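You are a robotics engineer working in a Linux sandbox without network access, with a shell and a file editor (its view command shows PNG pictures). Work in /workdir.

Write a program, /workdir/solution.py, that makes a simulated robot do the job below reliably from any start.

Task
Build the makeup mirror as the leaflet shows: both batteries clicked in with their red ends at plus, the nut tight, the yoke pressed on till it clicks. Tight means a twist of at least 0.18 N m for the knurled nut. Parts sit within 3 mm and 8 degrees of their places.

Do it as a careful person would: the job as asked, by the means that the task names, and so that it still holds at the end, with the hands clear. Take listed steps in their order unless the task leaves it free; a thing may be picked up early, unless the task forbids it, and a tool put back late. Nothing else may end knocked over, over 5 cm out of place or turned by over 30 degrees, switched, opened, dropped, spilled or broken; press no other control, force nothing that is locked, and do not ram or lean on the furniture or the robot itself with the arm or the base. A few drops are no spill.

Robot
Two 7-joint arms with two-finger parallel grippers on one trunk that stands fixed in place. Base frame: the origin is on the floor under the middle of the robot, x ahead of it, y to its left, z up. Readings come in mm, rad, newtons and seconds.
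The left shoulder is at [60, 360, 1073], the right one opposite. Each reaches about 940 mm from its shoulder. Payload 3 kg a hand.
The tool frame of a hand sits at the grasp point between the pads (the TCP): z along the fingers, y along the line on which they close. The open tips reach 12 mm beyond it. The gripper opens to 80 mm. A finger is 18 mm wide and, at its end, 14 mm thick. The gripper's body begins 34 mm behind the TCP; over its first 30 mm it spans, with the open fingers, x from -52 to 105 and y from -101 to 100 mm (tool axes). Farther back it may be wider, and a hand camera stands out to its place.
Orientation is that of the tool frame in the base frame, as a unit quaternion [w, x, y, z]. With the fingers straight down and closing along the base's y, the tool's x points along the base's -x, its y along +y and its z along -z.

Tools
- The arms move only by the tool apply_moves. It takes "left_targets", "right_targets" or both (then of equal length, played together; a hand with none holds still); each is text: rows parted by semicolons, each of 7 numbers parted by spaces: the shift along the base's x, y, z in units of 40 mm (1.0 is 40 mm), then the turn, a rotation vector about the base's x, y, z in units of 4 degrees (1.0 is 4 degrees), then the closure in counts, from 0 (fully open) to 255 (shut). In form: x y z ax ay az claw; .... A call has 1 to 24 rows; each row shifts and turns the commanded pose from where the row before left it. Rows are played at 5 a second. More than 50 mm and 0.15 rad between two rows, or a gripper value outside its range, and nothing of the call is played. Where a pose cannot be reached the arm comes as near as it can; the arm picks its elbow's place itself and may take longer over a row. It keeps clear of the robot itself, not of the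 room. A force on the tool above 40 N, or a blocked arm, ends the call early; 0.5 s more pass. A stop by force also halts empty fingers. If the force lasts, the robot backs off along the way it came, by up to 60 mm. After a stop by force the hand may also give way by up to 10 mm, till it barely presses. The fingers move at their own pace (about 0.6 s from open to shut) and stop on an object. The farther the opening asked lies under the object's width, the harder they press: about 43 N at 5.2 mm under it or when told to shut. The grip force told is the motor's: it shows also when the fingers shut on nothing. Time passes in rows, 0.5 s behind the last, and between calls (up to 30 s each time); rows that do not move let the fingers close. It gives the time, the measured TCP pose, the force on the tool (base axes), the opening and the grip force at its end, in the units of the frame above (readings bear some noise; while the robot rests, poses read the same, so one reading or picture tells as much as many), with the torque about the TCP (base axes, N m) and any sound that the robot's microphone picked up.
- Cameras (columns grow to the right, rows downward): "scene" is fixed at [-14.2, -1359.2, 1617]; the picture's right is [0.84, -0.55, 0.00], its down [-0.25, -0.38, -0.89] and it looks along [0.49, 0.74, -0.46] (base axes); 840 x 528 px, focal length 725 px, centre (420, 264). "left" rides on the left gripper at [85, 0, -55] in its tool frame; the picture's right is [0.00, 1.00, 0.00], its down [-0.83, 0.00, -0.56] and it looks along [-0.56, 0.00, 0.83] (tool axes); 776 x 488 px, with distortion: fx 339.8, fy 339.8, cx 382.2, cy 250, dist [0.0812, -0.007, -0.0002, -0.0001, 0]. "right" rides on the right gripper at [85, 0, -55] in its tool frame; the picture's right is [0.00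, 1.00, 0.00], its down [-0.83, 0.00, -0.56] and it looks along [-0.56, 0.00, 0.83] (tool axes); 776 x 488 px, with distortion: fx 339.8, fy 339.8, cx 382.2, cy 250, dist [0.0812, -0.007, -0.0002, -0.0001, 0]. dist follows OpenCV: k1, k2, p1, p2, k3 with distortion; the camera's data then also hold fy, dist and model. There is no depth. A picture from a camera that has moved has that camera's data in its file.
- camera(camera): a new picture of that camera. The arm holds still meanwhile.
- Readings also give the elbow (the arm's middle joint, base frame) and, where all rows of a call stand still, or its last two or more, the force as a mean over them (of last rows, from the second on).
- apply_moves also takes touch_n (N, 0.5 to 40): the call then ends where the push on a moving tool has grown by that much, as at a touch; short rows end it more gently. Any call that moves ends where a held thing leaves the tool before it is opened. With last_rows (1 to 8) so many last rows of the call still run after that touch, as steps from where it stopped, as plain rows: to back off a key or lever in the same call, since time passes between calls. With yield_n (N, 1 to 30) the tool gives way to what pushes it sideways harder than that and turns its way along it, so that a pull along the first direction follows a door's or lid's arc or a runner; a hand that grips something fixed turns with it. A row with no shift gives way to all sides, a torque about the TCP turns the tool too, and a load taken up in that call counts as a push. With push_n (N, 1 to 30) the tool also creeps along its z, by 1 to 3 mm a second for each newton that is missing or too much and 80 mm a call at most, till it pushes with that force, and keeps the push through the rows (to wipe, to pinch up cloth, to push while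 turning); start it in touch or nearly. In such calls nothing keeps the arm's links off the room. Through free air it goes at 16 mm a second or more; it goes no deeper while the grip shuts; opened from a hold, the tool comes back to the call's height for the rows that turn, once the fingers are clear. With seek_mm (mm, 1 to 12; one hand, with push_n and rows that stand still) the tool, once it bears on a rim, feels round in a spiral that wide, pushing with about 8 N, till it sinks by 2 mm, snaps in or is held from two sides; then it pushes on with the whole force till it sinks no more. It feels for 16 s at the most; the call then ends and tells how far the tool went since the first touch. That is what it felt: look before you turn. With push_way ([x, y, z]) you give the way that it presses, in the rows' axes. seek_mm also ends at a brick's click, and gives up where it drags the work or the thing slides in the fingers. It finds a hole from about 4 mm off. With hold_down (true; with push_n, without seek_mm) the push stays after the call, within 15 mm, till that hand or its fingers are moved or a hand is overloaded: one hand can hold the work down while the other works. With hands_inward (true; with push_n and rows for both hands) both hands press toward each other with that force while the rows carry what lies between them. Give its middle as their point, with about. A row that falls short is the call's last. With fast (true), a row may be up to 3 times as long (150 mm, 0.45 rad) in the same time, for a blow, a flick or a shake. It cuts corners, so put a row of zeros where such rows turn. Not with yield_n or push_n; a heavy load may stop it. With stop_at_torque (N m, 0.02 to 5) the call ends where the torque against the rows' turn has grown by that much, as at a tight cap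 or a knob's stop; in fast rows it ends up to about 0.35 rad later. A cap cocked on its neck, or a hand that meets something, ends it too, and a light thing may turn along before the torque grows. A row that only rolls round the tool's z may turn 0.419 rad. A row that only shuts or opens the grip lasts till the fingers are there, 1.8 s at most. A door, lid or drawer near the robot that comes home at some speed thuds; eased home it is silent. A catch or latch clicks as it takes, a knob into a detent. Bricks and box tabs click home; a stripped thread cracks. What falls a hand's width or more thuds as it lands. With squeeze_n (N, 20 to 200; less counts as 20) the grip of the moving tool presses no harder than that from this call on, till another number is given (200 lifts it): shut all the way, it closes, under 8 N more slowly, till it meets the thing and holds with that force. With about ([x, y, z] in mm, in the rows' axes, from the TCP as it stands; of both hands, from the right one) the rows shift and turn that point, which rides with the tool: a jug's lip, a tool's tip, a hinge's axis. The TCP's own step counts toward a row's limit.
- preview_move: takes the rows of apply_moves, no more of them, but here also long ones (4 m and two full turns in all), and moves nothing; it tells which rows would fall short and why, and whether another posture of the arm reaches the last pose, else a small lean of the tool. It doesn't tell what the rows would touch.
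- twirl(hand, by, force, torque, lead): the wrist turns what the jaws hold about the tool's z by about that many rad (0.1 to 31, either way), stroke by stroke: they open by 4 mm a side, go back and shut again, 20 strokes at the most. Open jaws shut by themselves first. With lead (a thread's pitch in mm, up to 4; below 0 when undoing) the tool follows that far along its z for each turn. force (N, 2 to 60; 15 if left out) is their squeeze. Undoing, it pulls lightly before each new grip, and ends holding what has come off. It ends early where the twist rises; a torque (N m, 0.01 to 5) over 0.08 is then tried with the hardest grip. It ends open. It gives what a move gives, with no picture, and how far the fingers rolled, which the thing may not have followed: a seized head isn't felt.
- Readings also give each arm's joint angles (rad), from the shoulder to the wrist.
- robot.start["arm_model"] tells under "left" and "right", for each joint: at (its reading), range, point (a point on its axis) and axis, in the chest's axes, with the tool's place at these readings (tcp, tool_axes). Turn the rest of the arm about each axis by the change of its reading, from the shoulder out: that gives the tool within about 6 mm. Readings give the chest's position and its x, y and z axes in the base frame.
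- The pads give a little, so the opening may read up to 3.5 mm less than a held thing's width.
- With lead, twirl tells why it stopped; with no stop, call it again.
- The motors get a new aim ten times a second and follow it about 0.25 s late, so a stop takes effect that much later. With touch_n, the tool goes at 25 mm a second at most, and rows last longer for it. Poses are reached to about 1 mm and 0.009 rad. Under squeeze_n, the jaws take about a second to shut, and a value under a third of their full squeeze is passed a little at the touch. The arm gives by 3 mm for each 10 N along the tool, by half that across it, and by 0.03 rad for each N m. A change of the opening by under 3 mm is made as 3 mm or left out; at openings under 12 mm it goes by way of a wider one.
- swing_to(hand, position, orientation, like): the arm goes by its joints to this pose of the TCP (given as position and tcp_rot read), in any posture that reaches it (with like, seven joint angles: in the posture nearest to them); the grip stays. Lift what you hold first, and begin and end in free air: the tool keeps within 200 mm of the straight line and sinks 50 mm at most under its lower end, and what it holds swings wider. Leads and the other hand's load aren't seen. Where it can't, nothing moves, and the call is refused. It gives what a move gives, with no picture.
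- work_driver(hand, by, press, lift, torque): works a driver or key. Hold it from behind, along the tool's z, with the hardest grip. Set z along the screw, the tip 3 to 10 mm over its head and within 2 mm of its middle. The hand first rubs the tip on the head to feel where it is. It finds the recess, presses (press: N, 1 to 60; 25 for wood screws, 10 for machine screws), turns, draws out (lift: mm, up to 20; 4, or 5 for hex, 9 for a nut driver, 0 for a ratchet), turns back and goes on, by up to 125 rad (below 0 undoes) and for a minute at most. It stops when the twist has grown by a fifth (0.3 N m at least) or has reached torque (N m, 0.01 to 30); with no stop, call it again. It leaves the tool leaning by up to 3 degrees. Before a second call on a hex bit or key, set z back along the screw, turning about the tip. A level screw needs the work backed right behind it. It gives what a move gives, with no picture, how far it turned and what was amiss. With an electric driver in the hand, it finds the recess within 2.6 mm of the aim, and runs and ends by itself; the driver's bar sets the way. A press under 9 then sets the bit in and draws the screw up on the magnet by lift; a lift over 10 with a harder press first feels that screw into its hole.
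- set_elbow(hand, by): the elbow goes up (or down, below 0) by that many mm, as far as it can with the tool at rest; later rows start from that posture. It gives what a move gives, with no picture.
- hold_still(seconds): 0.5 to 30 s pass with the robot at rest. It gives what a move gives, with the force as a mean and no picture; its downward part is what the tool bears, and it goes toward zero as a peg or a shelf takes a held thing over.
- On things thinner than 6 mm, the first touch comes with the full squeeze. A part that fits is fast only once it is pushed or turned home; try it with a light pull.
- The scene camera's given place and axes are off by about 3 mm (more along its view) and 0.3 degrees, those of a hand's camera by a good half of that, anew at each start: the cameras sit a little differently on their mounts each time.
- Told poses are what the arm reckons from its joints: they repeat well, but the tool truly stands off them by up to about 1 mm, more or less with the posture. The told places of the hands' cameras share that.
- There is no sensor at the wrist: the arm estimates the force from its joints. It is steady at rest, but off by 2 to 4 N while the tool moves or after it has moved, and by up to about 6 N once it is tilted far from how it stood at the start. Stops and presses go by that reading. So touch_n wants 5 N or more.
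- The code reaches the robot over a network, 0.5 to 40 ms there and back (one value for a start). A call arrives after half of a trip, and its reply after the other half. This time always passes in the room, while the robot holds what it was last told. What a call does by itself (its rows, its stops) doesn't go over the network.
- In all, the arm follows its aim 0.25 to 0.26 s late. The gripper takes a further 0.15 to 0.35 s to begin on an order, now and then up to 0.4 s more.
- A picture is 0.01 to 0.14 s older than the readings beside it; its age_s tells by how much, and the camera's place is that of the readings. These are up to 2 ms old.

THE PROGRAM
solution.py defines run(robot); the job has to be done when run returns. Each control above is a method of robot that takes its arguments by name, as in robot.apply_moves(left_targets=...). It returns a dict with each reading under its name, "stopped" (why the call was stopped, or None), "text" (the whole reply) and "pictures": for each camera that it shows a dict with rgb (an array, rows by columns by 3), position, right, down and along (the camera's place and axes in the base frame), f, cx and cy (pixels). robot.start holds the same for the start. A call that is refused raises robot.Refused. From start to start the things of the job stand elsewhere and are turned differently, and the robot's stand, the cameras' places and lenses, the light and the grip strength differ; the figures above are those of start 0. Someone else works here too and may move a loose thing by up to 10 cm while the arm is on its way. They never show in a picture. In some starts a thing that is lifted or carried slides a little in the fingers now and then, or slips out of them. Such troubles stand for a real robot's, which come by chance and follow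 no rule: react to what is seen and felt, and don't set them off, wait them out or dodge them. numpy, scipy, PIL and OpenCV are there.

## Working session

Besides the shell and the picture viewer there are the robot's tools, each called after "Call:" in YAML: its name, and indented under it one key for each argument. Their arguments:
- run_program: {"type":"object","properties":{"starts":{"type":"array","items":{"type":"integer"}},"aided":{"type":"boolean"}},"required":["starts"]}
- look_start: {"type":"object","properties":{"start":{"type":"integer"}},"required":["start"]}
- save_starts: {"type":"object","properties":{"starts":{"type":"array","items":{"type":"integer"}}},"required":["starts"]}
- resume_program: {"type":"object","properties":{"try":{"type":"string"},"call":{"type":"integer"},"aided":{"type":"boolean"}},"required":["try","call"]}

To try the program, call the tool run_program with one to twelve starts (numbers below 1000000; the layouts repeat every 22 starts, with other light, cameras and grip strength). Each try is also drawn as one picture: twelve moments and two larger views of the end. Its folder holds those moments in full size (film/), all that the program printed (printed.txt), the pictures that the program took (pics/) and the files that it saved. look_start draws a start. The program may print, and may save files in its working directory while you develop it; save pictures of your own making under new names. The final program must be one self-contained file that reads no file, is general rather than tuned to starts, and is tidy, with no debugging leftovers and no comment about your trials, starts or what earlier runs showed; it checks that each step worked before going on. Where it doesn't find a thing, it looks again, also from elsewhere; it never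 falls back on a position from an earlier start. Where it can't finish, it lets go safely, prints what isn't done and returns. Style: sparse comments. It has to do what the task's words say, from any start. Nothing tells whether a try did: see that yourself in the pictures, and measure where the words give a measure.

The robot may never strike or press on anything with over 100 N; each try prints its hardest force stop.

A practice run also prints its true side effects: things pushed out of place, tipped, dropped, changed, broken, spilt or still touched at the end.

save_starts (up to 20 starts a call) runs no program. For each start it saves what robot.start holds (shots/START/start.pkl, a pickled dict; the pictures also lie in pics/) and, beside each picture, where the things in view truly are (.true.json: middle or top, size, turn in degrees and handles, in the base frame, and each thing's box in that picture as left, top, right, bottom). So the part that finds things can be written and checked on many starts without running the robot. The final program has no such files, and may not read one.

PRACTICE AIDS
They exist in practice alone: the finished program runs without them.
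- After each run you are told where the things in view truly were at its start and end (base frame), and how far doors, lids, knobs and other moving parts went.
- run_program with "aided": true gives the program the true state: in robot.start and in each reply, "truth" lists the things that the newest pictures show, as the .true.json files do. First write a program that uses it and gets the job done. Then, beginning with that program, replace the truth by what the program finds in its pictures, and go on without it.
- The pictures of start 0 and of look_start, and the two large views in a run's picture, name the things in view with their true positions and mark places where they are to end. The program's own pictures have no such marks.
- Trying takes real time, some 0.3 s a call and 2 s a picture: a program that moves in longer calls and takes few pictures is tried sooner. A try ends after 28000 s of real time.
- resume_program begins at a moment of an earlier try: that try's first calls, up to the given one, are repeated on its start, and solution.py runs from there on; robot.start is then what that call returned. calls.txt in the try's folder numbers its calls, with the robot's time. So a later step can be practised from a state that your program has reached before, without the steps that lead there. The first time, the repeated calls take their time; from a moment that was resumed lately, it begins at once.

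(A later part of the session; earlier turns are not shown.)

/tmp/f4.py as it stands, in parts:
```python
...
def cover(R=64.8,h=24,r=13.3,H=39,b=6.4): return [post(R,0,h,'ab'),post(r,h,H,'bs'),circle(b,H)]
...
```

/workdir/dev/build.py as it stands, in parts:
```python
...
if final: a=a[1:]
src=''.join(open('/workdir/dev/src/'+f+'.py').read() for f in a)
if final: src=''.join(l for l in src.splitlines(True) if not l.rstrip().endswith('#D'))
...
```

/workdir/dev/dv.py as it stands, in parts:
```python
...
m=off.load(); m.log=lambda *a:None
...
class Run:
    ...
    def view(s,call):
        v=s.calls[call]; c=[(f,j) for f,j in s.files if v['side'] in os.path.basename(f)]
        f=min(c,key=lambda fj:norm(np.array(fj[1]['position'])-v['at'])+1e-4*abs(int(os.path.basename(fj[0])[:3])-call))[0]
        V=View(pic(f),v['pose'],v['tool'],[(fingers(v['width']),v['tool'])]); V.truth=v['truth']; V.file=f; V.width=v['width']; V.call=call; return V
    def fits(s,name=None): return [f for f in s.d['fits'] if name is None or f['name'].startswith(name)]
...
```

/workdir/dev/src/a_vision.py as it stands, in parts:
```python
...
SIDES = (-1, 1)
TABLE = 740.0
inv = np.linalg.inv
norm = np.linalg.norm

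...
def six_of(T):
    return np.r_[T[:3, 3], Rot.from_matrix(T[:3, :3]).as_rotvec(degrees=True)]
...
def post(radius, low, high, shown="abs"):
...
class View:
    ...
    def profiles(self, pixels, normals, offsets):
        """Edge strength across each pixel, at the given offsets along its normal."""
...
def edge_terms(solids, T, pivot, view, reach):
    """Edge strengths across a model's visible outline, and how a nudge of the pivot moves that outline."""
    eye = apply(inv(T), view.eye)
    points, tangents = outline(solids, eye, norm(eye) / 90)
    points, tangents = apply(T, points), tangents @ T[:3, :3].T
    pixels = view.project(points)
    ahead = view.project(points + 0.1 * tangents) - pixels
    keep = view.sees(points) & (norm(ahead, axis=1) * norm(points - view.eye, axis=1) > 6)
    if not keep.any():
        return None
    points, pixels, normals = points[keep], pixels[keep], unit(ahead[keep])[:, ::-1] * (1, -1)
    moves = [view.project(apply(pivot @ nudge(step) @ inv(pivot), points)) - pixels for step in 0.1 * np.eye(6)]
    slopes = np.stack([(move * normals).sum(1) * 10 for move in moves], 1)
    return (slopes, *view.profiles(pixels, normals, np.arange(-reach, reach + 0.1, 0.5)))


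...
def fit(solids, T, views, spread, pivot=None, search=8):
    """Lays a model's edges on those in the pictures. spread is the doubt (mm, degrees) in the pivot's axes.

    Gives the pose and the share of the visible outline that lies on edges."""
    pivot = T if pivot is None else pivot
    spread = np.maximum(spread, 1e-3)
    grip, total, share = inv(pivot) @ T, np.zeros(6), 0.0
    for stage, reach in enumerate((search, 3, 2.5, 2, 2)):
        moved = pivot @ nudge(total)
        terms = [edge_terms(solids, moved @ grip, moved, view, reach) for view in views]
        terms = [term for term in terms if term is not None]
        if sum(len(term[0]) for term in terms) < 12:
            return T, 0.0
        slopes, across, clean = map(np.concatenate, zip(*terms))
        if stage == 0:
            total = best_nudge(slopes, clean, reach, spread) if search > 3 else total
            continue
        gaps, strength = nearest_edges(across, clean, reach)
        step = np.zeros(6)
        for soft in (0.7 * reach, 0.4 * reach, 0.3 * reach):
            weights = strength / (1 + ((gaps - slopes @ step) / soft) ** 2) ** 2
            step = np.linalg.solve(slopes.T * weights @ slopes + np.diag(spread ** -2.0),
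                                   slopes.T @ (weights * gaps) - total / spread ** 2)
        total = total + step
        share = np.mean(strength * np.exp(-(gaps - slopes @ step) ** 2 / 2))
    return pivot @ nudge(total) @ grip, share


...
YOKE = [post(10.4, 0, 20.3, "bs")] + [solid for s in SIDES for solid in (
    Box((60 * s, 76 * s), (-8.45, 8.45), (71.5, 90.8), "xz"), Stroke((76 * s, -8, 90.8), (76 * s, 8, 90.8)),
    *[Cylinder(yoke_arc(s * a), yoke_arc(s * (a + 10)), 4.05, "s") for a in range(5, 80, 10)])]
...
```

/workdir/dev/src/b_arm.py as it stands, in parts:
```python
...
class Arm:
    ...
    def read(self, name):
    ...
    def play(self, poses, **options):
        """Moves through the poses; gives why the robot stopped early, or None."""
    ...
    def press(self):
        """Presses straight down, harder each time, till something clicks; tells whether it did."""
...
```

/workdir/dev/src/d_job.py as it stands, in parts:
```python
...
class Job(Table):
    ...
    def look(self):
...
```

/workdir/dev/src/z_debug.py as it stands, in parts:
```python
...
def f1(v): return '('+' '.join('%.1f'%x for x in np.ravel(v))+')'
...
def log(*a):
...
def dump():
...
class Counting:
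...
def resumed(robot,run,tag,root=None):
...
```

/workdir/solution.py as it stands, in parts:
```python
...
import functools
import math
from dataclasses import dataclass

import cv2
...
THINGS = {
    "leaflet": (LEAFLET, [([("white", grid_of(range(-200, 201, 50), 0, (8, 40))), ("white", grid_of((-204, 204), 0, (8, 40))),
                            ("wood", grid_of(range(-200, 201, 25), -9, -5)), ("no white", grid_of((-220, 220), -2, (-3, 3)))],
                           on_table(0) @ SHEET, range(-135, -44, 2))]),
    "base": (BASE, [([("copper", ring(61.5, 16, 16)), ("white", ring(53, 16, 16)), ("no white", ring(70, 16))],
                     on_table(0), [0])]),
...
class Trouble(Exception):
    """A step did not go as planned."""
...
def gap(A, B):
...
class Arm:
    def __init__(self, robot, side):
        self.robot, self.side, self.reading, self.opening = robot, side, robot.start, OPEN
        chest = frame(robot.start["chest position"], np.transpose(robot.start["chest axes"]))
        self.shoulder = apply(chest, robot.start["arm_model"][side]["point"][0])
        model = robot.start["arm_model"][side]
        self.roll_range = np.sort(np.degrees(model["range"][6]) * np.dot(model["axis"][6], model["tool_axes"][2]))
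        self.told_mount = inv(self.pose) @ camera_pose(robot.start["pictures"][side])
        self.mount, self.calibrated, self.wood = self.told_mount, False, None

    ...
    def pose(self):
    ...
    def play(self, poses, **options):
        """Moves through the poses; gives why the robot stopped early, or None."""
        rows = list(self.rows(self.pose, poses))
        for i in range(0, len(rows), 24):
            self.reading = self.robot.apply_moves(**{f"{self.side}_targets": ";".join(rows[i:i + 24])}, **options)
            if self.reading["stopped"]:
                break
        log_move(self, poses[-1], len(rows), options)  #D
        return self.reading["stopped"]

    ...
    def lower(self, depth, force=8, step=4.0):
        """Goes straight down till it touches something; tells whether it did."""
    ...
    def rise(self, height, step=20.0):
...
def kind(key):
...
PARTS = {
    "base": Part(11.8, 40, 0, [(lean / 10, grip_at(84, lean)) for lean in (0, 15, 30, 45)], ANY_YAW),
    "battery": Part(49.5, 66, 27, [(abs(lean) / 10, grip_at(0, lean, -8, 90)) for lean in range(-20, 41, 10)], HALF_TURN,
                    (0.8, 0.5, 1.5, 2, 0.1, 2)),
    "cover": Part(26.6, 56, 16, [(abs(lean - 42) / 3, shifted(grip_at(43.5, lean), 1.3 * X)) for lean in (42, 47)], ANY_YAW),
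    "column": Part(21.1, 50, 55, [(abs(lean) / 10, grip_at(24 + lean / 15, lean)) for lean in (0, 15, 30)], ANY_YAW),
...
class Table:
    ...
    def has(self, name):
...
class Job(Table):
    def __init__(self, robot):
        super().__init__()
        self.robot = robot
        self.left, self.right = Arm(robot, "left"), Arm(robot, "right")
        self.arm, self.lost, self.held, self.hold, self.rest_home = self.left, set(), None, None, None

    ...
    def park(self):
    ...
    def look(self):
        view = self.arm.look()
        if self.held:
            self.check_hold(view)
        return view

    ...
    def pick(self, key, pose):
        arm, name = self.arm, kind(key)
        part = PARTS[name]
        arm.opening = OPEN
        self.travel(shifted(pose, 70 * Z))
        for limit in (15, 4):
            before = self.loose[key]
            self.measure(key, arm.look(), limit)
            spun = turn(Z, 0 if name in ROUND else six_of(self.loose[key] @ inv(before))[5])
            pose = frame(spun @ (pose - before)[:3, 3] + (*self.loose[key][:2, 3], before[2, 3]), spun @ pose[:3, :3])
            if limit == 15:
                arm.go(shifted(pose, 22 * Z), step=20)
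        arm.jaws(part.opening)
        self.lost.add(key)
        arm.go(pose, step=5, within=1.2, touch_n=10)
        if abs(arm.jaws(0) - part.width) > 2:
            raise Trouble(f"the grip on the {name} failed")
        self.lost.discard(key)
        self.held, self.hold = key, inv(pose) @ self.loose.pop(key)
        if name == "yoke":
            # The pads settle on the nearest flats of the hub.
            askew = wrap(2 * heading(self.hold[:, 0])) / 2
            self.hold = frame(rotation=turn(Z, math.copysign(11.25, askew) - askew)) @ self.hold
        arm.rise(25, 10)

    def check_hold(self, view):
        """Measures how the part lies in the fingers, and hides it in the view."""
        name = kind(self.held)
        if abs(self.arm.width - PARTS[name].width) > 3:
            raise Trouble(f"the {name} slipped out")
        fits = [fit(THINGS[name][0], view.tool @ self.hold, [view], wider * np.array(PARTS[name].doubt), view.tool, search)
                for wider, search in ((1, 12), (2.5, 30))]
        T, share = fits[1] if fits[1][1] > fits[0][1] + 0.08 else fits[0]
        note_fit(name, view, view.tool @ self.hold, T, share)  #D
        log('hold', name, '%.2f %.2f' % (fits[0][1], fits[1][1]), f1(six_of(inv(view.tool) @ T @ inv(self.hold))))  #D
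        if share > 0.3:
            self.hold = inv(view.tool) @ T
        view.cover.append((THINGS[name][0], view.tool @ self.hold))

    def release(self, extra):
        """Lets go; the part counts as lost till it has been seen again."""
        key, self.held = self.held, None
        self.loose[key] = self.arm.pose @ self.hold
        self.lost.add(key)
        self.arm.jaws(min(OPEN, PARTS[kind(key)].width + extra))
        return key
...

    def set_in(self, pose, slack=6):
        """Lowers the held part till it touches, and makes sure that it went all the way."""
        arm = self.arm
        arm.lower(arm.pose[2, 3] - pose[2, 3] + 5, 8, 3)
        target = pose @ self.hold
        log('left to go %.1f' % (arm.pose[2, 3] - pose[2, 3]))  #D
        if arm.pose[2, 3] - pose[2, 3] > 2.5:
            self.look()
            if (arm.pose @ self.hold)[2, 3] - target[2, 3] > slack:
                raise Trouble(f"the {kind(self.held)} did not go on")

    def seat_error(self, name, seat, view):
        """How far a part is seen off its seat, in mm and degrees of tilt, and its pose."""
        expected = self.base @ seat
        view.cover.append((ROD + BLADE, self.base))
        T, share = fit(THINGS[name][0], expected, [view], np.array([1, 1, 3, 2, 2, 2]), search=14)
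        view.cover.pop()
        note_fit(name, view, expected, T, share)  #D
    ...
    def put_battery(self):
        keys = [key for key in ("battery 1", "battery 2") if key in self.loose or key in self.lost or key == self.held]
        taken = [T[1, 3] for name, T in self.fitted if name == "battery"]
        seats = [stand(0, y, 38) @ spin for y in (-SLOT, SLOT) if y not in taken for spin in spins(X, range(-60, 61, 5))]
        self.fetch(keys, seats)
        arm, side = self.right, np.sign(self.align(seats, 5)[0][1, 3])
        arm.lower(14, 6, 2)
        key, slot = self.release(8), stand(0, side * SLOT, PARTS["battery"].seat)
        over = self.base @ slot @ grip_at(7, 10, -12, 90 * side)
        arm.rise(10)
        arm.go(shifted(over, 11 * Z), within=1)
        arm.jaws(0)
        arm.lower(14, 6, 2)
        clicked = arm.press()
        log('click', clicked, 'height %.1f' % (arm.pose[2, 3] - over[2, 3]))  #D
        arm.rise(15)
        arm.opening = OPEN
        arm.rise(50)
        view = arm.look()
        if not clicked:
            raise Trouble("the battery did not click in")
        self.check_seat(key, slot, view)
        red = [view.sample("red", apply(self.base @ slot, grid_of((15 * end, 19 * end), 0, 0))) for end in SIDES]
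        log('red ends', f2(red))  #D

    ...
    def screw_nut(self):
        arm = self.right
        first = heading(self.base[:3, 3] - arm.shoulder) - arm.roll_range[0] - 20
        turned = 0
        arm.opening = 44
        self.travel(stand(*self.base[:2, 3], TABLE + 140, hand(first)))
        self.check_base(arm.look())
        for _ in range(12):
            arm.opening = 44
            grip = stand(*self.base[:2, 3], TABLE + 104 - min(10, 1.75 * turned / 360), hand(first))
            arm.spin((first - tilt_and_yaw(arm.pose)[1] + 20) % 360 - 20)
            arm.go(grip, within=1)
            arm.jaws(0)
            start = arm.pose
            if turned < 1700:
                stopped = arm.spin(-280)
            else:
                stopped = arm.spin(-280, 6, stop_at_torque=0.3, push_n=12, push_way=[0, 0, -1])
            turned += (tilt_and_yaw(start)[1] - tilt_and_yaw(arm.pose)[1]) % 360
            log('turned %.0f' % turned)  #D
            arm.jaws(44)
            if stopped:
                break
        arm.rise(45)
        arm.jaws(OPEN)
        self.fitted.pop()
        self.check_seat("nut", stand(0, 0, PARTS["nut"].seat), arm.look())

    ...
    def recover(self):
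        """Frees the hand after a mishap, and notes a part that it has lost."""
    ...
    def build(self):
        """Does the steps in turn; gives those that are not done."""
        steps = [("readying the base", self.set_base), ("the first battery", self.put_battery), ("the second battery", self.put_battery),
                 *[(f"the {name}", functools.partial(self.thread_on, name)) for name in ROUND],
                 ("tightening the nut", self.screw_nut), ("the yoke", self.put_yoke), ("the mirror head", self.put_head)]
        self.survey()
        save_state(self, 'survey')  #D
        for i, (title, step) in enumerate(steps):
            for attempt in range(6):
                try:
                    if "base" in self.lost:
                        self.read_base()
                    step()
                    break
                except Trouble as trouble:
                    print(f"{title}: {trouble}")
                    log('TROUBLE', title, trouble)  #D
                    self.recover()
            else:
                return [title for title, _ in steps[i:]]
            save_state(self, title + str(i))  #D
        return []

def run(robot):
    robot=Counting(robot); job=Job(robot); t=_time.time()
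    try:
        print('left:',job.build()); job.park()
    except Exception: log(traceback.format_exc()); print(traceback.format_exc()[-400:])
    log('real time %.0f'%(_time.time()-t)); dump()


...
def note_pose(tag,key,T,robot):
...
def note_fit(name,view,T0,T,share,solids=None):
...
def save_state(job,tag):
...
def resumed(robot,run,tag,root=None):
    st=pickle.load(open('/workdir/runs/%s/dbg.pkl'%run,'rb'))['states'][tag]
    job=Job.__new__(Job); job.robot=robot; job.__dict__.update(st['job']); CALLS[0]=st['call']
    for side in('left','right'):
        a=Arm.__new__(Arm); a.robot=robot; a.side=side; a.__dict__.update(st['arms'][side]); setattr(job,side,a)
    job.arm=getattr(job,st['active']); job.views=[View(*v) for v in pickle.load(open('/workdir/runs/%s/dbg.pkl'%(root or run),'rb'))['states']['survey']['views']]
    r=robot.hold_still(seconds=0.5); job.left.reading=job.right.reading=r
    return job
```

View /tmp/a.png

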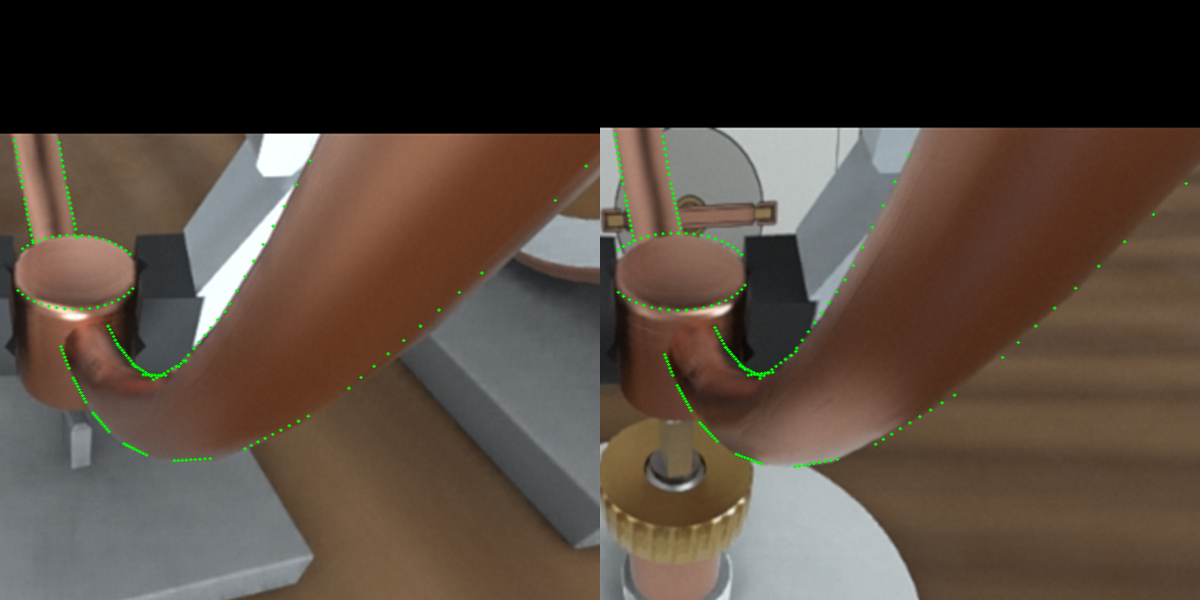

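```bash
cd /workdir; sed -n 325,336p runs/023_start9/calls.txt | cut -c1-150; cat > dev/src/x2.py <<'E'

def run(robot):
    robot=Counting(robot); job=resumed(robot,'023_start9','tightening the nut6'); arm=job.right
    try:
        arm.opening=0; arm.look()
        arm.play([arm.pose]*3,push_n=12,seek_mm=6,push_way=[0,0,-1]); log(arm.reading['text']); arm.look()
        log(arm.press()); arm.look()
    except Exception: log(traceback.format_exc()); print(traceback.format_exc()[-600:])
    dump()
E
dev/mk x2
```

```text
325 562.2 s apply_moves
326 562.2 s camera
327 566.7 s apply_moves
328 566.7 s camera
329 567.6 s apply_moves
330 568.7 s apply_moves
331 569.5 s apply_moves
332 571.1 s apply_moves
333 571.1 s camera
334 572.8 s hold_still
335 574.3 s apply_moves
336 574.3 s camera
1384 lines
```

Call:
resume_program:
  try: "023_start9"
  call: 362
  aided: true

```text
start 9: the program ran to its end; ended at 611 s after 7 calls; force stops 0; side effects: lm yoke is still touched; picture: runs/024_start9/film.png
truly, at the start (base frame, mm): mirror base middle [770.0, 76.0, 794.0], turned -2.0 degrees; battery cover middle [753.0, 308.0, 759.0], turned -115.0 degrees; column middle [672.0, -52.0, 752.0], turned -177.0 degrees; mirror head middle [730.0, -387.0, 813.0], turned -94.0 degrees; battery middle [555.0, 45.0, 755.0], turned -78.0 degrees; battery middle [598.0, 54.0, 755.0], turned 102.0 degrees; knurled nut middle [594.0, 299.0, 746.0], turned 47.0 degrees; yoke middle [586.0, -416.0, 797.0], turned -89.0 degrees; battery rest middle [576.0, 50.0, 746.0], turned -78.0 degrees
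truly, at the end (base frame, mm): mirror base middle [736.0, 11.0, 794.0], turned 13.0 degrees; battery cover middle [736.0, 11.0, 775.0], turned -34.0 degrees; column middle [736.0, 11.0, 807.0], turned 162.0 degrees; mirror head middle [730.0, -387.0, 813.0], turned -94.0 degrees; battery middle [730.0, 37.0, 767.0], turned 13.0 degrees; battery middle [742.0, -15.0, 767.0], turned 13.0 degrees; knurled nut middle [736.0, 11.0, 826.0], turned -56.0 degrees; yoke middle [736.0, 11.0, 880.0], turned -167.0 degrees; battery rest middle [576.0, 50.0, 746.0], turned -78.0 degrees; mirror leaflet middle [998.0, 152.0, 873.0], turned -84.0 degrees; mirror rest middle [730.0, -387.0, 779.0], turned -94.0 degrees
```

```bash
cd /workdir; cut -c1-700 runs/024_start9/log.txt | grep -vE "^(left|chest|right_)"
```

```text
[315] look r base (736 11 794) y13 t0|cover (736 11 775) y-34 t0|column (735 11 807) y162 t0|battery (729 37 767) y13 t11|battery (742 -15 767) y13 t21|nut (736 11 826) y-57 t0|yoke (738 11 895) y-167 t2
[316]   mv r t603 3 (734.9 11.2 852.0) y2 e (-3.6 0.9 -13.7) 0.7 F (1.6 -0.8 3.1) Tz -0.16 w20.7 push_n=12 seek_mm=6 push_way=[0, 0, -1] ['the right tool went since the first touch: [-3.7, 0.9, -13.8]', 'stopped in row 3 (right hand): it sank and bears again, or is held from two sides; the commanded pose is now the measure']
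[316] time_s: 603.4
right joints allow a turn about the tool's z of: [1.745, -4.363]
the right tool went since the first touch: [-3.7, 0.9, -13.8]
stopped in row 3 (right hand): it sank and bears again, or is held from two sides; the commanded pose is now the measured one
[317] look r base (736 11 794) y13 t0|cover (736 11 775) y-34 t0|column (735 11 807) y162 t0|battery (729 37 767) y13 t11|battery (742 -15 767) y13 t21|nut (736 11 826) y-56 t0|yoke (736 11 881) y-167 t0
[318]   mv r t607 19 (735.1 11.2 851.9) y2 e (0.2 0.0 19.9) 0.0 F (0.7 -2.1 3.1) Tz -0.20 w20.7 touch_n=24 ['stopped in row 14 (right hand): the force on the tool changed by as much as was asked; the commanded pose now lies on th']
[319]   mv r t611 19 (735.0 11.1 850.5) y2 e (-0.1 -0.1 18.6) 0.6 F (-2.8 -2.0 3.2) Tz -0.15 w20.7 touch_n=32 ['heard: snap', 'stopped in row 17 (right hand): the force on the tool changed by as much as was asked; the commanded pose now lies on th']
[319] True
[320] look r base (736 11 794) y13 t0|cover (736 11 775) y-34 t0|column (736 11 807) y162 t0|battery (730 37 767) y13 t11|battery (742 -15 767) y13 t21|nut (736 11 826) y-56 t0|yoke (736 11 880) y-167 t0
```

```bash
cd /workdir; dev/lg 023_start9 '^.151.' 190 | grep -v " way " | head -72 | sed -E 's/ Tz [-0-9.]+//; s/ mv r t[0-9]+//'
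```

```text
[151]   5 (667.8 199.1 808.7) y-180 e (-0.3 -0.2 -0.1) 0.0 F (-0.6 0.1 0.9) w26.9  
[152] look r ..|nut (594 299 746) y47 t0
[152] hold cover 0.73 0.76 (-1.7 -0.4 -0.2 -0.2 -0.5 -0.3)
[154]   43 (746.4 -100.5 919.5) y-83 e (-0.5 -1.9 1.1) 0.4 F (-0.6 0.1 1.8) w26.5  
[155] look r cover (746 -101 895) y-41 t2
[155] hold cover 0.80 0.79 (-0.7 0.1 -0.3 0.2 1.5 0.1)
[155] measure 0.86 base (733.2 12.7 741.1) 22.8 err (1.3 -0.4 1.6) yaw 0.8
[156]   8 (733.2 14.2 918.9) y-82 e (-0.2 0.8 -0.9) 0.2 F (2.1 -0.2 1.4) w26.5  
[157]   1 (733.3 13.3 905.7) y-82 e (-0.1 -0.1 -0.1) 0.5 F (1.5 0.4 2.6) w26.5 touch_n=10 
[158]   1 (733.6 13.4 898.3) y-82 e (0.2 0.0 0.5) 0.3 F (1.9 -0.8 2.5) w26.5 touch_n=10 
[159]   37 (733.2 13.8 860.1) y-82 e (-0.4 0.4 64.3) 0.1 F (0.4 -0.2 2.0) w26.1 touch_n=8 ['stopped in row 17: touch
[159] left to go 59.3
[160] look r ..|battery (742 -12 767) y23 t22
[160] hold cover 0.83 0.84 (-4.1 0.2 4.0 0.1 2.3 0.0)
[160] TROUBLE the cover the cover did not go on
[162]   5 (733.5 13.5 890.2) y-82 e (0.2 -0.4 0.0) 0.5 F (2.1 -1.3 2.2) w26.1  
[163] look r ..|battery (742 -12 767) y23 t21
[163] hold cover 0.83 0.83 (-0.1 0.0 -0.0 0.0 0.1 -0.0)
[164]   7 (775.1 -88.5 925.0) y-68 e (-0.1 -1.0 -0.6) 0.4 F (1.6 -0.1 1.1) w26.1  
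[165] look r cover (776 -90 895) y-23 t0
[165] hold cover 0.83 0.83 (-0.0 0.0 -0.0 0.0 -0.0 0.0)
[165] measure 0.82 base (733.1 13.0 741.3) 22.6 err (1.2 -0.1 1.8) yaw 0.6
[166]   8 (732.1 15.7 926.5) y-67 e (-0.6 1.4 0.8) 0.2 F (1.3 0.2 0.9) w26.1  
[167]   1 (733.3 13.8 911.7) y-67 e (0.6 -0.5 0.0) 0.2 F (0.1 1.4 2.3) w26.1 touch_n=10 
[168]   1 (732.2 14.1 904.1) y-67 e (-0.5 -0.2 0.4) 0.6 F (0.8 0.4 1.6) w13.3 touch_n=10 
[169]   37 (732.3 14.0 903.2) y-67 e (0.1 -0.1 101.5) 0.2 F (0.5 -0.3 1.6) w0.0 touch_n=8 ['stopped in row 1: the held thing left the tool; the commanded pose is now the m
[169] left to go 96.5
[170] look r ..|battery (742 -12 767) y23 t22
[170] TROUBLE the cover the cover slipped out
[172]   2 (732.3 14.0 903.2) y-67 e (0.0 0.0 0.0) 0.0 F (0.4 -0.3 1.6) w26.9  
[173]   2 (732.3 14.0 903.2) y-67 e (0.0 0.0 0.0) 0.0 F (0.5 -0.3 1.6) w41.0  
[174]   5 (731.8 14.1 933.3) y-67 e (-0.5 0.1 0.1) 0.0 F (1.3 0.3 1.6) w41.0  
[175]   16 (690.4 -13.9 979.5) y29 e (0.9 -0.7 -0.1) 0.2 F (0.9 -1.8 0.1) w80.0  
[176] look r 
[176] sightings cover 0.32 (730.6 11.4 739.8) 0.24 (743.3 15.7 740.1) 0.16 (738.9 23.6 740.0)
[177]   10 (729.9 -3.0 897.0) y84 e (-0.5 0.2 0.6) 0.4 F (1.9 -0.3 2.0) w80.0  
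[178] look r ..|battery (742 -12 767) y23 t22
[178] confirm 0.52
[178] note cover (732.8 11.9 754.6) -0.1 err (0.5 -3.0 -1.0)
[178] plan right cover 3.4 yaw -90 tilt 47
[180]   27 (732.4 5.7 867.6) y-90 e (0.3 -0.8 -0.1) 0.3 F (0.1 0.1 2.9) w80.0  
[181] look r ..|battery (742 -12 767) y23 t22
[181] measure 0.69 cover (733.9 14.4 757.7) -2.0 err (1.5 -0.4 2.2)
[182]   5 (733.4 9.1 819.7) y-90 e (0.2 0.1 -0.0) 0.2 F (-0.1 0.2 4.1) w80.0  
[183] look r ..|battery (742 -12 767) y23 t22
[183] measure 0.43 cover (733.8 14.0 757.2) -3.2 err (1.4 -0.7 1.7)
[184]   2 (733.2 9.0 819.4) y-90 e (-0.2 -0.1 -0.3) 0.4 F (0.8 -0.2 3.8) w56.2  
[185]   7 (732.7 9.0 797.5) y-90 e (-0.4 0.4 -0.2) 0.4 F (1.0 1.0 2.8) w56.2 touch_n=10 
[186]   2 (733.0 9.0 797.7) y-90 e (0.3 0.0 0.2) 0.5 F (0.7 -0.2 3.0) w26.9  
[187]   5 (732.1 9.3 819.0) y-90 e (-0.9 0.3 -3.7) 0.3 F (1.6 0.2 -8.9) w26.9  
[188] look r ..|battery (742 -12 768) y23 t21
[188] hold cover 0.79 0.79 (1.8 -0.0 2.9 0.4 -5.1 0.4)
[189]   11 (726.2 -102.4 921.6) y-94 e (1.3 -0.6 3.9) 0.4 F (0.6 0.8 4.0) w26.9  
[190]   1 (724.7 -101.8 916.9) y-94 e (-0.2 0.0 -0.8) 0.5 F (0.6 -1.1 4.0) w26.9  
[191] look r ..|cover (725 -98 895) y-25 t0
[191] hold cover 0.86 0.86 (-0.0 0.2 -0.1 0.0 0.1 0.2)
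[191] measure 0.83 base (734.9 12.0 741.6) 22.9 err (1.0 -0.2 2.1) yaw -0.1
[192]   8 (734.7 7.5 918.5) y-94 e (0.0 0.6 0.5) 0.3 F (0.9 -0.2 0.9) w26.9  
[193]   1 (734.6 6.3 904.6) y-94 e (-0.1 -0.6 0.6) 0.3 F (0.8 1.2 3.6) w26.9 touch_n=10 
[194]   1 (735.0 7.0 895.7) y-94 e (0.3 0.1 -0.3) 0.3 F (0.6 0.7 3.7) w26.9 touch_n=10 
[195]   36 (734.4 7.8 851.7) y-94 e (-0.6 0.8 57.7) 0.2 F (-2.8 0.9 1.6) w26.9 touch_n=8 ['stopped in row 18: touch
[195] left to go 52.7
[196] look r ..|battery (744 -13 767) y23 t21
[196] hold cover 0.90 0.89 (0.0 0.0 0.0 0.0 0.0 0.0)
[196] TROUBLE the cover the cover did not go on
[198]   5 (735.2 6.7 882.5) y-94 e (0.8 -1.1 0.8) 0.2 F (1.8 -0.8 2.1) w26.9  
[199] look r ..|battery (744 -13 767) y23 t21
[199] hold cover 0.89 0.89 (0.0 -0.0 0.0 -0.0 -0.0 -0.1)
[200]   10 (727.1 -102.7 917.8) y-93 e (-0.6 0.2 -0.2) 0.4 F (-0.6 -0.1 2.6) w26.9  
[201] look r ..|cover (727 -98 895) y-24 t0
[201] hold cover 0.86 0.86 (-0.0 0.0 -0.0 0.0 0.0 0.0)
[201] measure 0.83 base (735.2 12.0 741.7) 22.9 err (1.2 -0.1 2.2) yaw -0.1
```

```bash
cd /workdir; for s in 9 1; do dev/lg 023_start$s '===== the nut' 250 | grep -v " way " | sed -n '/===== the nut/,/===== tight/p' | tail -19 | sed -E 's/ mv r //'; done
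```

```text
[299]  t512 16 (737.0 11.0 837.5) y-142 e (0.8 -0.1 0.7) 0.1 F (0.4 0.6 1.2) Tz 0.07 w44.1  
[300]  t513 1 (736.0 11.1 835.9) y-143 e (-0.1 -0.0 0.1) 0.3 F (-0.3 -1.5 0.7) Tz 0.06 w44.1  
[301]  t515 2 (736.3 10.7 836.0) y-143 e (0.3 -0.4 0.1) 0.0 F (0.9 -3.2 3.3) Tz 0.06 w30.4  
[302]  t519 17 (736.1 10.2 834.7) y-63 e (-0.2 -0.5 -1.3) 0.4 F (4.9 -2.6 1.5) Tz -0.17 w30.4  
[302] turned 1961
[303]  t520 2 (735.6 10.7 835.9) y-62 e (-0.5 0.5 1.2) 0.5 F (0.8 -1.1 0.7) Tz -0.30 w44.5  
[304]  t524 16 (735.5 10.9 834.7) y-142 e (-0.1 0.2 -1.2) 0.3 F (1.2 0.1 1.3) Tz -0.15 w44.5  
[305]  t524 1 (736.4 11.0 835.6) y-142 e (0.3 -0.1 1.1) 0.1 F (0.0 -0.6 2.2) Tz -0.14 w44.5  
[306]  t525 1 (736.0 11.3 834.4) y-142 e (-0.1 0.2 -0.1) 0.5 F (1.1 0.1 1.6) Tz -0.11 w44.5  
[307]  t527 2 (736.0 11.3 834.3) y-142 e (0.0 0.0 -0.1) 0.3 F (1.5 -0.7 1.1) Tz -0.20 w30.8  
[309]  t539 49 (736.6 10.9 832.5) y-12 e (0.6 -0.4 -1.8) 50.7 F (1.6 0.5 1.1) Tz -0.26 w30.4 stop_at_torque=0.3 push_n=12  ['stopped in row 18: the torque grew by the amount asked; the commanded pose is now the measured one']
[309] turned 2190
[310]  t540 2 (736.6 10.9 832.4) y-12 e (0.0 0.0 -0.1) 0.1 F (0.8 -0.2 1.4) Tz -0.13 w44.5  
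[311]  t542 5 (736.4 10.8 877.5) y-12 e (-0.2 -0.1 0.1) 0.0 F (2.0 -0.8 0.1) Tz -0.35 w44.5  
[312]  t543 2 (736.4 10.8 877.3) y-12 e (0.0 0.0 -0.2) 0.1 F (2.0 -0.8 0.1) Tz -0.35 w80.0  
[313] look r ..|nut (736 11 826) y-57 t0
[313] measure 0.67 base (735.8 10.6 740.1) 22.6 err (-0.2 -0.1 0.6) yaw 9.6
[313] seat nut 0.70 (-0.2 0.2 -0.8 0.6 1.3 -0.0)
[313] ===== tightening the nut6
[185]  t322 2 (670.4 -236.0 837.1) y-80 e (-0.7 0.7 0.7) 0.0 F (1.4 0.4 0.8) Tz 0.22 w44.4  
[186]  t326 17 (670.5 -236.5 837.2) y-159 e (0.1 -0.5 0.1) 0.5 F (1.6 1.9 0.2) Tz 0.12 w44.4  
[187]  t327 1 (670.8 -236.5 836.1) y-160 e (-0.0 -0.1 0.3) 0.4 F (2.3 0.4 0.5) Tz 0.08 w44.4  
[188]  t328 2 (671.3 -236.1 836.0) y-160 e (0.5 0.4 -0.1) 0.4 F (0.7 2.0 0.7) Tz 0.15 w30.8  
[189]  t333 17 (671.1 -236.2 834.4) y-80 e (-0.2 -0.1 -1.6) 0.3 F (-0.3 0.9 -1.0) Tz 0.15 w30.8  
[189] turned 1960
[190]  t335 2 (670.5 -236.2 835.9) y-80 e (-0.6 0.0 1.5) 0.0 F (-0.1 0.2 1.1) Tz 0.22 w43.8  
[191]  t339 17 (671.0 -236.6 835.4) y-159 e (0.5 -0.4 -0.5) 0.2 F (1.7 1.5 0.7) Tz 0.22 w43.8  
[192]  t340 1 (670.8 -236.1 835.4) y-159 e (-0.0 0.3 0.9) 0.4 F (-0.5 0.7 0.7) Tz 0.15 w43.8  
[193]  t342 2 (671.1 -236.0 835.6) y-159 e (0.3 0.1 0.2) 0.3 F (0.2 2.4 3.7) Tz 0.02 w31.1  
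[195]  t355 49 (670.9 -236.7 832.3) y-44 e (-0.2 -0.7 -3.3) 35.3 F (0.9 1.7 0.7) Tz 0.13 w30.4 stop_at_torque=0.3 push_n=12  ['stopped in row 20: the torque grew by the amount asked; the commanded pose is now the measured one']
[195] turned 2205
[196]  t356 2 (671.3 -236.8 832.5) y-44 e (0.4 -0.1 0.2) 0.0 F (1.3 2.3 1.9) Tz 0.27 w44.4  
[197]  t358 5 (671.6 -236.7 877.6) y-44 e (0.3 0.1 0.1) 0.0 F (0.7 1.9 2.8) Tz 0.01 w44.4  
[198]  t359 2 (671.6 -236.7 877.3) y-44 e (0.0 0.0 -0.3) 0.0 F (0.8 2.0 2.6) Tz 0.01 w80.1  
[199] look r ..|nut (671 -237 826) y151 t0
[199] measure 0.65 base (670.5 -236.4 740.0) -69.1 err (-0.4 0.6 0.5) yaw 16.9
[199] seat nut 0.69 (-0.6 0.3 -0.4 -0.4 0.8 -0.0)
[199] ===== tightening the nut6
```

```bash
cd /workdir; python3 - <<'E'
import re
p='dev/src/a_vision.py'; s=open(p).read()
s=s.replace('''    return (slopes, *view.profiles(pixels, normals, np.arange(-reach, reach + 0.1, 0.5)))
''','''    trust = np.minimum(1, norm(points - view.eye, axis=1) / NEAR) ** 3
    return (slopes, trust, *view.profiles(pixels, normals, np.arange(-reach, reach + 0.1, 0.5)))
''')
s=s.replace("slopes, across, clean = map(np.concatenate, zip(*terms))","slopes, trust, across, clean = map(np.concatenate, zip(*terms))")
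s=s.replace("weights = strength / (1 + ((gaps","weights = trust * strength / (1 + ((gaps")
s=s.replace("TABLE = 740.0\n","TABLE = 740.0\nNEAR = 100\n")
open(p,'w').write(s)
E
dev/mk; cat > /tmp/t.py <<'E'
exec(open('/workdir/dev/dv.py').read())
for run in ('023_start9','023_start1'):
  r=Run(run)
  for f in r.fits('yoke'):
    v=r.view(f['call'])
    if v.width>30: continue
    t=[t for t in v.truth if t['name']=='yoke'][0]
    T0=f['T0'].copy(); T0[:3,3]=np.array(t['centre'])-45.5*T0[:3,2]
    out=[]
    for near,solids in ((1,YOKE),(100,YOKE),(100,YOKE+[post(10.4,0,20.3,'a')])):
        m.NEAR=near
        T,sh=fit(solids,T0,[v],np.array([1.5,.5,2.5,2,4,3]),v.tool,12)
        out.append('%.2f %s'%(sh,f1(six_of(inv(v.tool)@T@inv(T0)@v.tool))))
    print(f['call'],f1((inv(v.tool)@T0)[:3,3]),*out)
E
python3 /tmp/t.py
```

```text
1384 lines
326 (-1.9 1.5 16.3) 0.49 (0.2 -1.1 1.5 1.1 -0.4 0.3) 0.50 (0.8 -1.1 1.1 1.1 -0.2 0.4) 0.52 (2.4 -1.1 0.1 0.7 0.6 0.5)
328 (1.1 0.9 16.5) 0.53 (1.4 -0.2 -1.3 0.1 -0.3 -0.1) 0.50 (0.8 -0.3 -0.6 0.6 -0.3 -0.4) 0.47 (0.0 -0.3 -0.0 0.9 -0.8 -0.6)
333 (0.3 0.9 16.1) 0.48 (-0.8 -0.3 1.2 0.7 -1.4 -0.4) 0.49 (0.3 -0.3 0.5 0.1 -0.9 -0.3) 0.49 (0.7 -0.4 0.4 1.2 -0.8 -0.4)
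336 (0.6 0.3 16.2) 0.50 (0.3 0.2 0.4 -1.2 -1.1 0.1) 0.46 (0.7 0.2 0.2 -0.6 -0.9 -0.0) 0.48 (0.6 0.1 0.5 0.7 -1.7 -0.3)
338 (1.0 0.2 16.8) 0.50 (1.2 0.1 -0.9 -0.7 -1.1 0.2) 0.47 (0.5 0.1 -0.4 0.2 -1.5 -0.2) 0.46 (0.0 0.1 -0.1 0.6 -1.9 -0.4)
343 (0.8 -0.1 16.3) 0.49 (0.9 0.4 -0.5 -1.0 -0.6 0.4) 0.48 (0.8 0.3 -0.2 -0.4 -0.6 0.2) 0.49 (0.4 0.4 0.1 -0.1 -0.9 0.0)
346 (0.7 0.4 16.6) 0.51 (0.8 0.2 -0.5 -0.3 -1.1 0.0) 0.50 (0.8 0.2 -0.4 0.5 -1.2 -0.3) 0.49 (0.6 0.1 -0.3 0.9 -1.4 -0.4)
348 (1.0 0.2 16.4) 0.50 (0.8 0.3 -0.3 -0.2 -1.6 0.1) 0.49 (0.7 0.2 -0.2 0.3 -1.7 -0.0) 0.49 (0.6 0.2 -0.2 0.7 -1.8 -0.2)
353 (2.0 0.5 16.0) 0.55 (1.5 0.1 -1.4 -0.3 -0.9 -0.1) 0.50 (0.4 0.1 -0.4 0.2 -1.2 -0.4) 0.49 (-0.4 0.1 0.1 0.1 -1.7 -0.4)
356 (1.2 0.9 15.7) 0.43 (-0.3 -0.3 0.7 -0.5 -1.2 0.3) 0.41 (0.1 -0.3 0.6 0.4 -1.4 -0.1) 0.47 (0.2 -0.4 0.6 0.6 -1.5 -0.2)
358 (0.7 0.8 15.9) 0.50 (1.1 -0.0 -0.1 -0.9 -0.7 -0.0) 0.45 (0.8 -0.1 0.2 -0.1 -1.0 -0.0) 0.45 (0.5 -0.2 0.5 0.8 -1.3 0.0)
363 (1.2 1.1 16.0) 0.48 (0.1 -0.4 0.2 0.4 -1.4 -0.4) 0.48 (-0.0 -0.4 0.2 -0.0 -1.3 -0.4) 0.51 (0.2 -0.4 0.2 0.2 -1.2 -0.4)
366 (0.8 0.6 16.0) 0.51 (0.7 -0.1 0.1 -0.5 -1.1 0.2) 0.49 (0.8 -0.1 0.1 0.3 -1.2 -0.3) 0.49 (0.5 -0.1 0.4 0.6 -1.3 -0.3)
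368 (1.0 0.5 15.8) 0.53 (1.3 0.2 -0.3 -0.8 -0.8 -0.0) 0.52 (1.1 0.1 -0.1 -0.7 -0.9 -0.1) 0.44 (0.5 0.1 0.3 0.3 -1.3 -0.2)
373 (1.0 0.7 16.1) 0.51 (0.5 -0.1 -0.3 -1.1 -1.2 0.1) 0.52 (0.9 -0.1 -0.5 -0.9 -1.1 -0.0) 0.51 (0.9 -0.1 -0.5 -0.6 -1.2 -0.2)
376 (0.7 0.6 16.4) 0.53 (2.1 -0.1 -1.0 -0.2 -0.8 0.0) 0.51 (0.7 -0.1 -0.1 0.4 -1.5 -0.3) 0.50 (0.6 -0.1 -0.0 0.5 -1.5 -0.3)
378 (1.3 0.5 16.3) 0.50 (1.8 0.1 -1.0 0.3 -1.0 -0.3) 0.48 (0.6 0.1 -0.2 0.7 -1.6 -0.5) 0.47 (0.2 0.1 0.0 0.9 -1.8 -0.5)
385 (1.4 1.1 16.1) 0.52 (0.5 -0.5 -0.4 0.6 -1.5 -0.4) 0.51 (0.4 -0.5 -0.3 0.4 -1.5 -0.4) 0.52 (0.5 -0.5 -0.3 0.7 -1.5 -0.4)
212 (-1.4 -0.9 15.3) 0.54 (1.3 1.3 0.8 -1.1 1.1 0.4) 0.51 (0.8 1.2 1.3 0.5 0.7 0.4) 0.53 (2.4 1.1 0.5 0.3 1.5 0.4)
214 (0.2 -0.4 15.7) 0.54 (1.4 0.8 -0.1 0.5 -0.2 -0.1) 0.51 (0.9 0.8 0.2 0.7 -0.4 -0.2) 0.53 (1.5 0.7 -0.1 0.8 -0.1 -0.2)
219 (0.4 -0.1 15.6) 0.59 (1.7 0.5 -0.3 -0.3 0.4 0.4) 0.51 (0.7 0.5 0.3 0.5 -0.0 0.3) 0.53 (1.3 0.4 0.0 0.6 0.2 0.3)
222 (-0.1 0.4 16.0) 0.53 (1.8 0.1 -0.4 -0.1 -0.2 -0.0) 0.47 (0.8 0.1 0.2 0.2 -0.6 -0.1) 0.49 (2.0 0.0 -0.3 0.7 -0.3 -0.1)
224 (0.5 -0.6 16.0) 0.54 (2.1 0.9 -0.9 0.0 -0.3 -0.0) 0.46 (0.8 0.9 -0.0 0.6 -0.9 -0.1) 0.49 (1.5 0.9 -0.4 0.4 -0.6 -0.0)
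229 (0.9 -0.1 15.8) 0.61 (1.1 0.5 -0.3 -0.1 -0.4 0.0) 0.57 (1.0 0.4 -0.1 0.3 -0.5 -0.0) 0.58 (1.2 0.4 -0.2 0.6 -0.5 -0.0)
232 (0.2 -0.3 15.6) 0.55 (2.3 0.6 -0.4 0.3 0.0 -0.1) 0.50 (0.9 0.6 0.4 0.6 -0.6 -0.1) 0.53 (1.7 0.6 -0.0 0.5 -0.2 -0.1)
234 (0.3 -0.2 15.9) 0.55 (1.7 0.6 -0.3 -0.1 -0.4 -0.0) 0.50 (0.9 0.6 0.1 0.3 -0.8 -0.0) 0.50 (1.7 0.5 -0.2 0.5 -0.4 -0.0)
239 (0.7 -0.6 15.4) 0.59 (1.4 0.9 0.1 -0.4 -0.1 0.2) 0.52 (0.9 0.9 0.4 0.3 -0.5 0.1) 0.55 (1.2 0.8 0.3 0.3 -0.3 0.1)
242 (0.5 0.1 15.8) 0.52 (2.2 0.3 -0.6 0.5 -0.1 -0.1) 0.47 (0.6 0.3 0.2 0.8 -0.8 -0.1) 0.48 (1.5 0.3 -0.2 0.8 -0.4 -0.1)
244 (0.8 0.1 15.6) 0.53 (1.6 0.2 -0.3 -0.0 -0.4 -0.0) 0.48 (0.7 0.2 0.3 0.3 -0.8 -0.0) 0.49 (1.3 0.2 -0.0 0.3 -0.6 0.0)
```

```bash
cd /workdir; python3 - <<'E'
def sub(p,*pairs):
    p='/workdir/dev/src/'+p+'.py'; s=open(p).read()
    for a,b in zip(pairs[::2],pairs[1::2]):
        assert s.count(a)==1,(s.count(a),a); s=s.replace(a,b)
    open(p,'w').write(s)
open('/workdir/dev/ed.py','w').write('''def sub(p,*pairs):
    p='/workdir/dev/src/'+p+'.py'; s=open(p).read()
    for a,b in zip(pairs[::2],pairs[1::2]):
        assert s.count(a)==1,(s.count(a),a); s=s.replace(a,b)
    open(p,'w').write(s)
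def put(p,name,text):
    "replace the def of that name"
    import re
    p='/workdir/dev/src/'+p+'.py'; s=open(p).read()
    m=list(re.finditer(r'^( *)def %s\\(.*\\n(?:(?:\\1 .*)?\\n)*'%name,s,re.M)); assert len(m)==1,(len(m),name); m=m[0]
    tail=len(m.group(0))-len(m.group(0).rstrip('\\n'))
    open(p,'w').write(s[:m.start()]+text.strip('\\n')+'\\n'*tail+s[m.end():] if text.strip() else s[:m.start()]+s[m.end():])
''')
E
cat > /tmp/e.py <<'E'
import sys; sys.path.insert(0,'/workdir/dev')
from ed import *
sub('b_arm','''self.mount, self.calibrated, self.wood = self.told_mount, False, None''','''self.mount, self.calibrated, self.wood, self.clicked = self.told_mount, False, None, False''',
'''            if self.reading["stopped"]:
                break''','''            self.clicked |= bool(re.search(r"^heard.*(snap|click)", self.reading["text"], re.M))
            if self.reading["stopped"]:
                break''')
sub('a_vision','import math\n','import math\nimport re\n')
put('b_arm','press','''
    def seek(self):
        """Feels round for the hole under a part that bears on a rim."""
        self.play([self.pose] * 3, push_n=10, seek_mm=6, push_way=[0, 0, -1])

    def press(self):
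        """Presses straight down, harder each time, till something has clicked; tells whether it has."""
        for force in (24, 32, 39, 39):
            if not self.clicked:
                self.lower(20, force, 1.2)
        return self.clicked
''')
put('d_job','check_hold','''
    def check_hold(self, view):
        """Measures how the part lies in the fingers, and hides it in the view."""
        name = kind(self.held)
        if abs(self.arm.width - PARTS[name].width) > 3:
            raise Trouble(f"the {name} slipped out")
        (T, share), (slid, slid_share) = (
            fit(THINGS[name][0], view.tool @ self.first_hold, [view], wider * np.array(PARTS[name].doubt), view.tool, search)
            for wider, search in ((1, 12), (2.5, 30)))
        log('hold', name, '%.2f %.2f' % (share, slid_share), f1(six_of(inv(view.tool) @ T @ inv(self.first_hold))), f1(six_of(inv(view.tool) @ slid @ inv(self.first_hold))))  #D
        note_fit(name, view, view.tool @ self.first_hold, T, share)  #D
        if slid_share > share + 0.08:
            T, share = slid, slid_share
        if share > 0.3:
            self.hold = inv(view.tool) @ T
            if max(gap(self.hold, self.first_hold)) > 4:
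                self.first_hold = self.hold
        note_pose('held', name, view.tool @ self.hold, self.robot)  #D
        view.cover.append((THINGS[name][0], view.tool @ self.hold))
''')
put('d_job','set_in','''
    def set_in(self, pose, slack=6):
        """Lowers the held part till it touches, feels for the way on if it is too high, and makes sure that it went all the way."""
        arm, floor = self.arm, (pose @ self.hold)[2, 3]
        arm.clicked = False
        for seeks_left in (2, 1, 0):
            arm.lower(arm.pose[2, 3] - pose[2, 3] + 5, 8, 3)
            log('left to go %.1f' % (arm.pose[2, 3] - pose[2, 3]))  #D
            if arm.pose[2, 3] - pose[2, 3] < 2.5:
                return
            self.look()
            if (arm.pose @ self.hold)[2, 3] < floor + slack:
                return
            if seeks_left:
                arm.seek()
        raise Trouble(f"the {kind(self.held)} did not go on")
''')
sub('d_job','''        arm.rise(25, 10)
''','''        self.first_hold = self.hold
        arm.rise(25, 10)
''','self.arm, self.lost, self.held, self.hold, self.rest_home = self.left, set(), None, None, None','''self.arm, self.lost, self.rest_home = self.left, set(), None
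        self.held = self.hold = self.first_hold = None''',
'''        arm.lower(14, 6, 2)
        key, slot''','''        arm.clicked = False
        arm.lower(14, 6, 2)
        key, slot''',
'push_n=12, push_way','push_n=20, push_way',
'''                    self.recover()
            else:
''','''                    self.recover()
            else:
                save_state(self, 'gave up')  #D
''',
'for attempt in range(6)','for attempt in range(4)')
sub('x1',"print('left:',job.build()); job.park()","left=job.build(); print('left:',left)\n        if not job.held: job.park()")
sub('z_debug',"a.robot=robot; a.side=side;","a.robot=robot; a.side=side; a.clicked=False;")
E
python3 /tmp/e.py && dev/mk; python3 -c "import ast;ast.parse(open('/workdir/solution.py').read())"
```

```text
1403 lines
```

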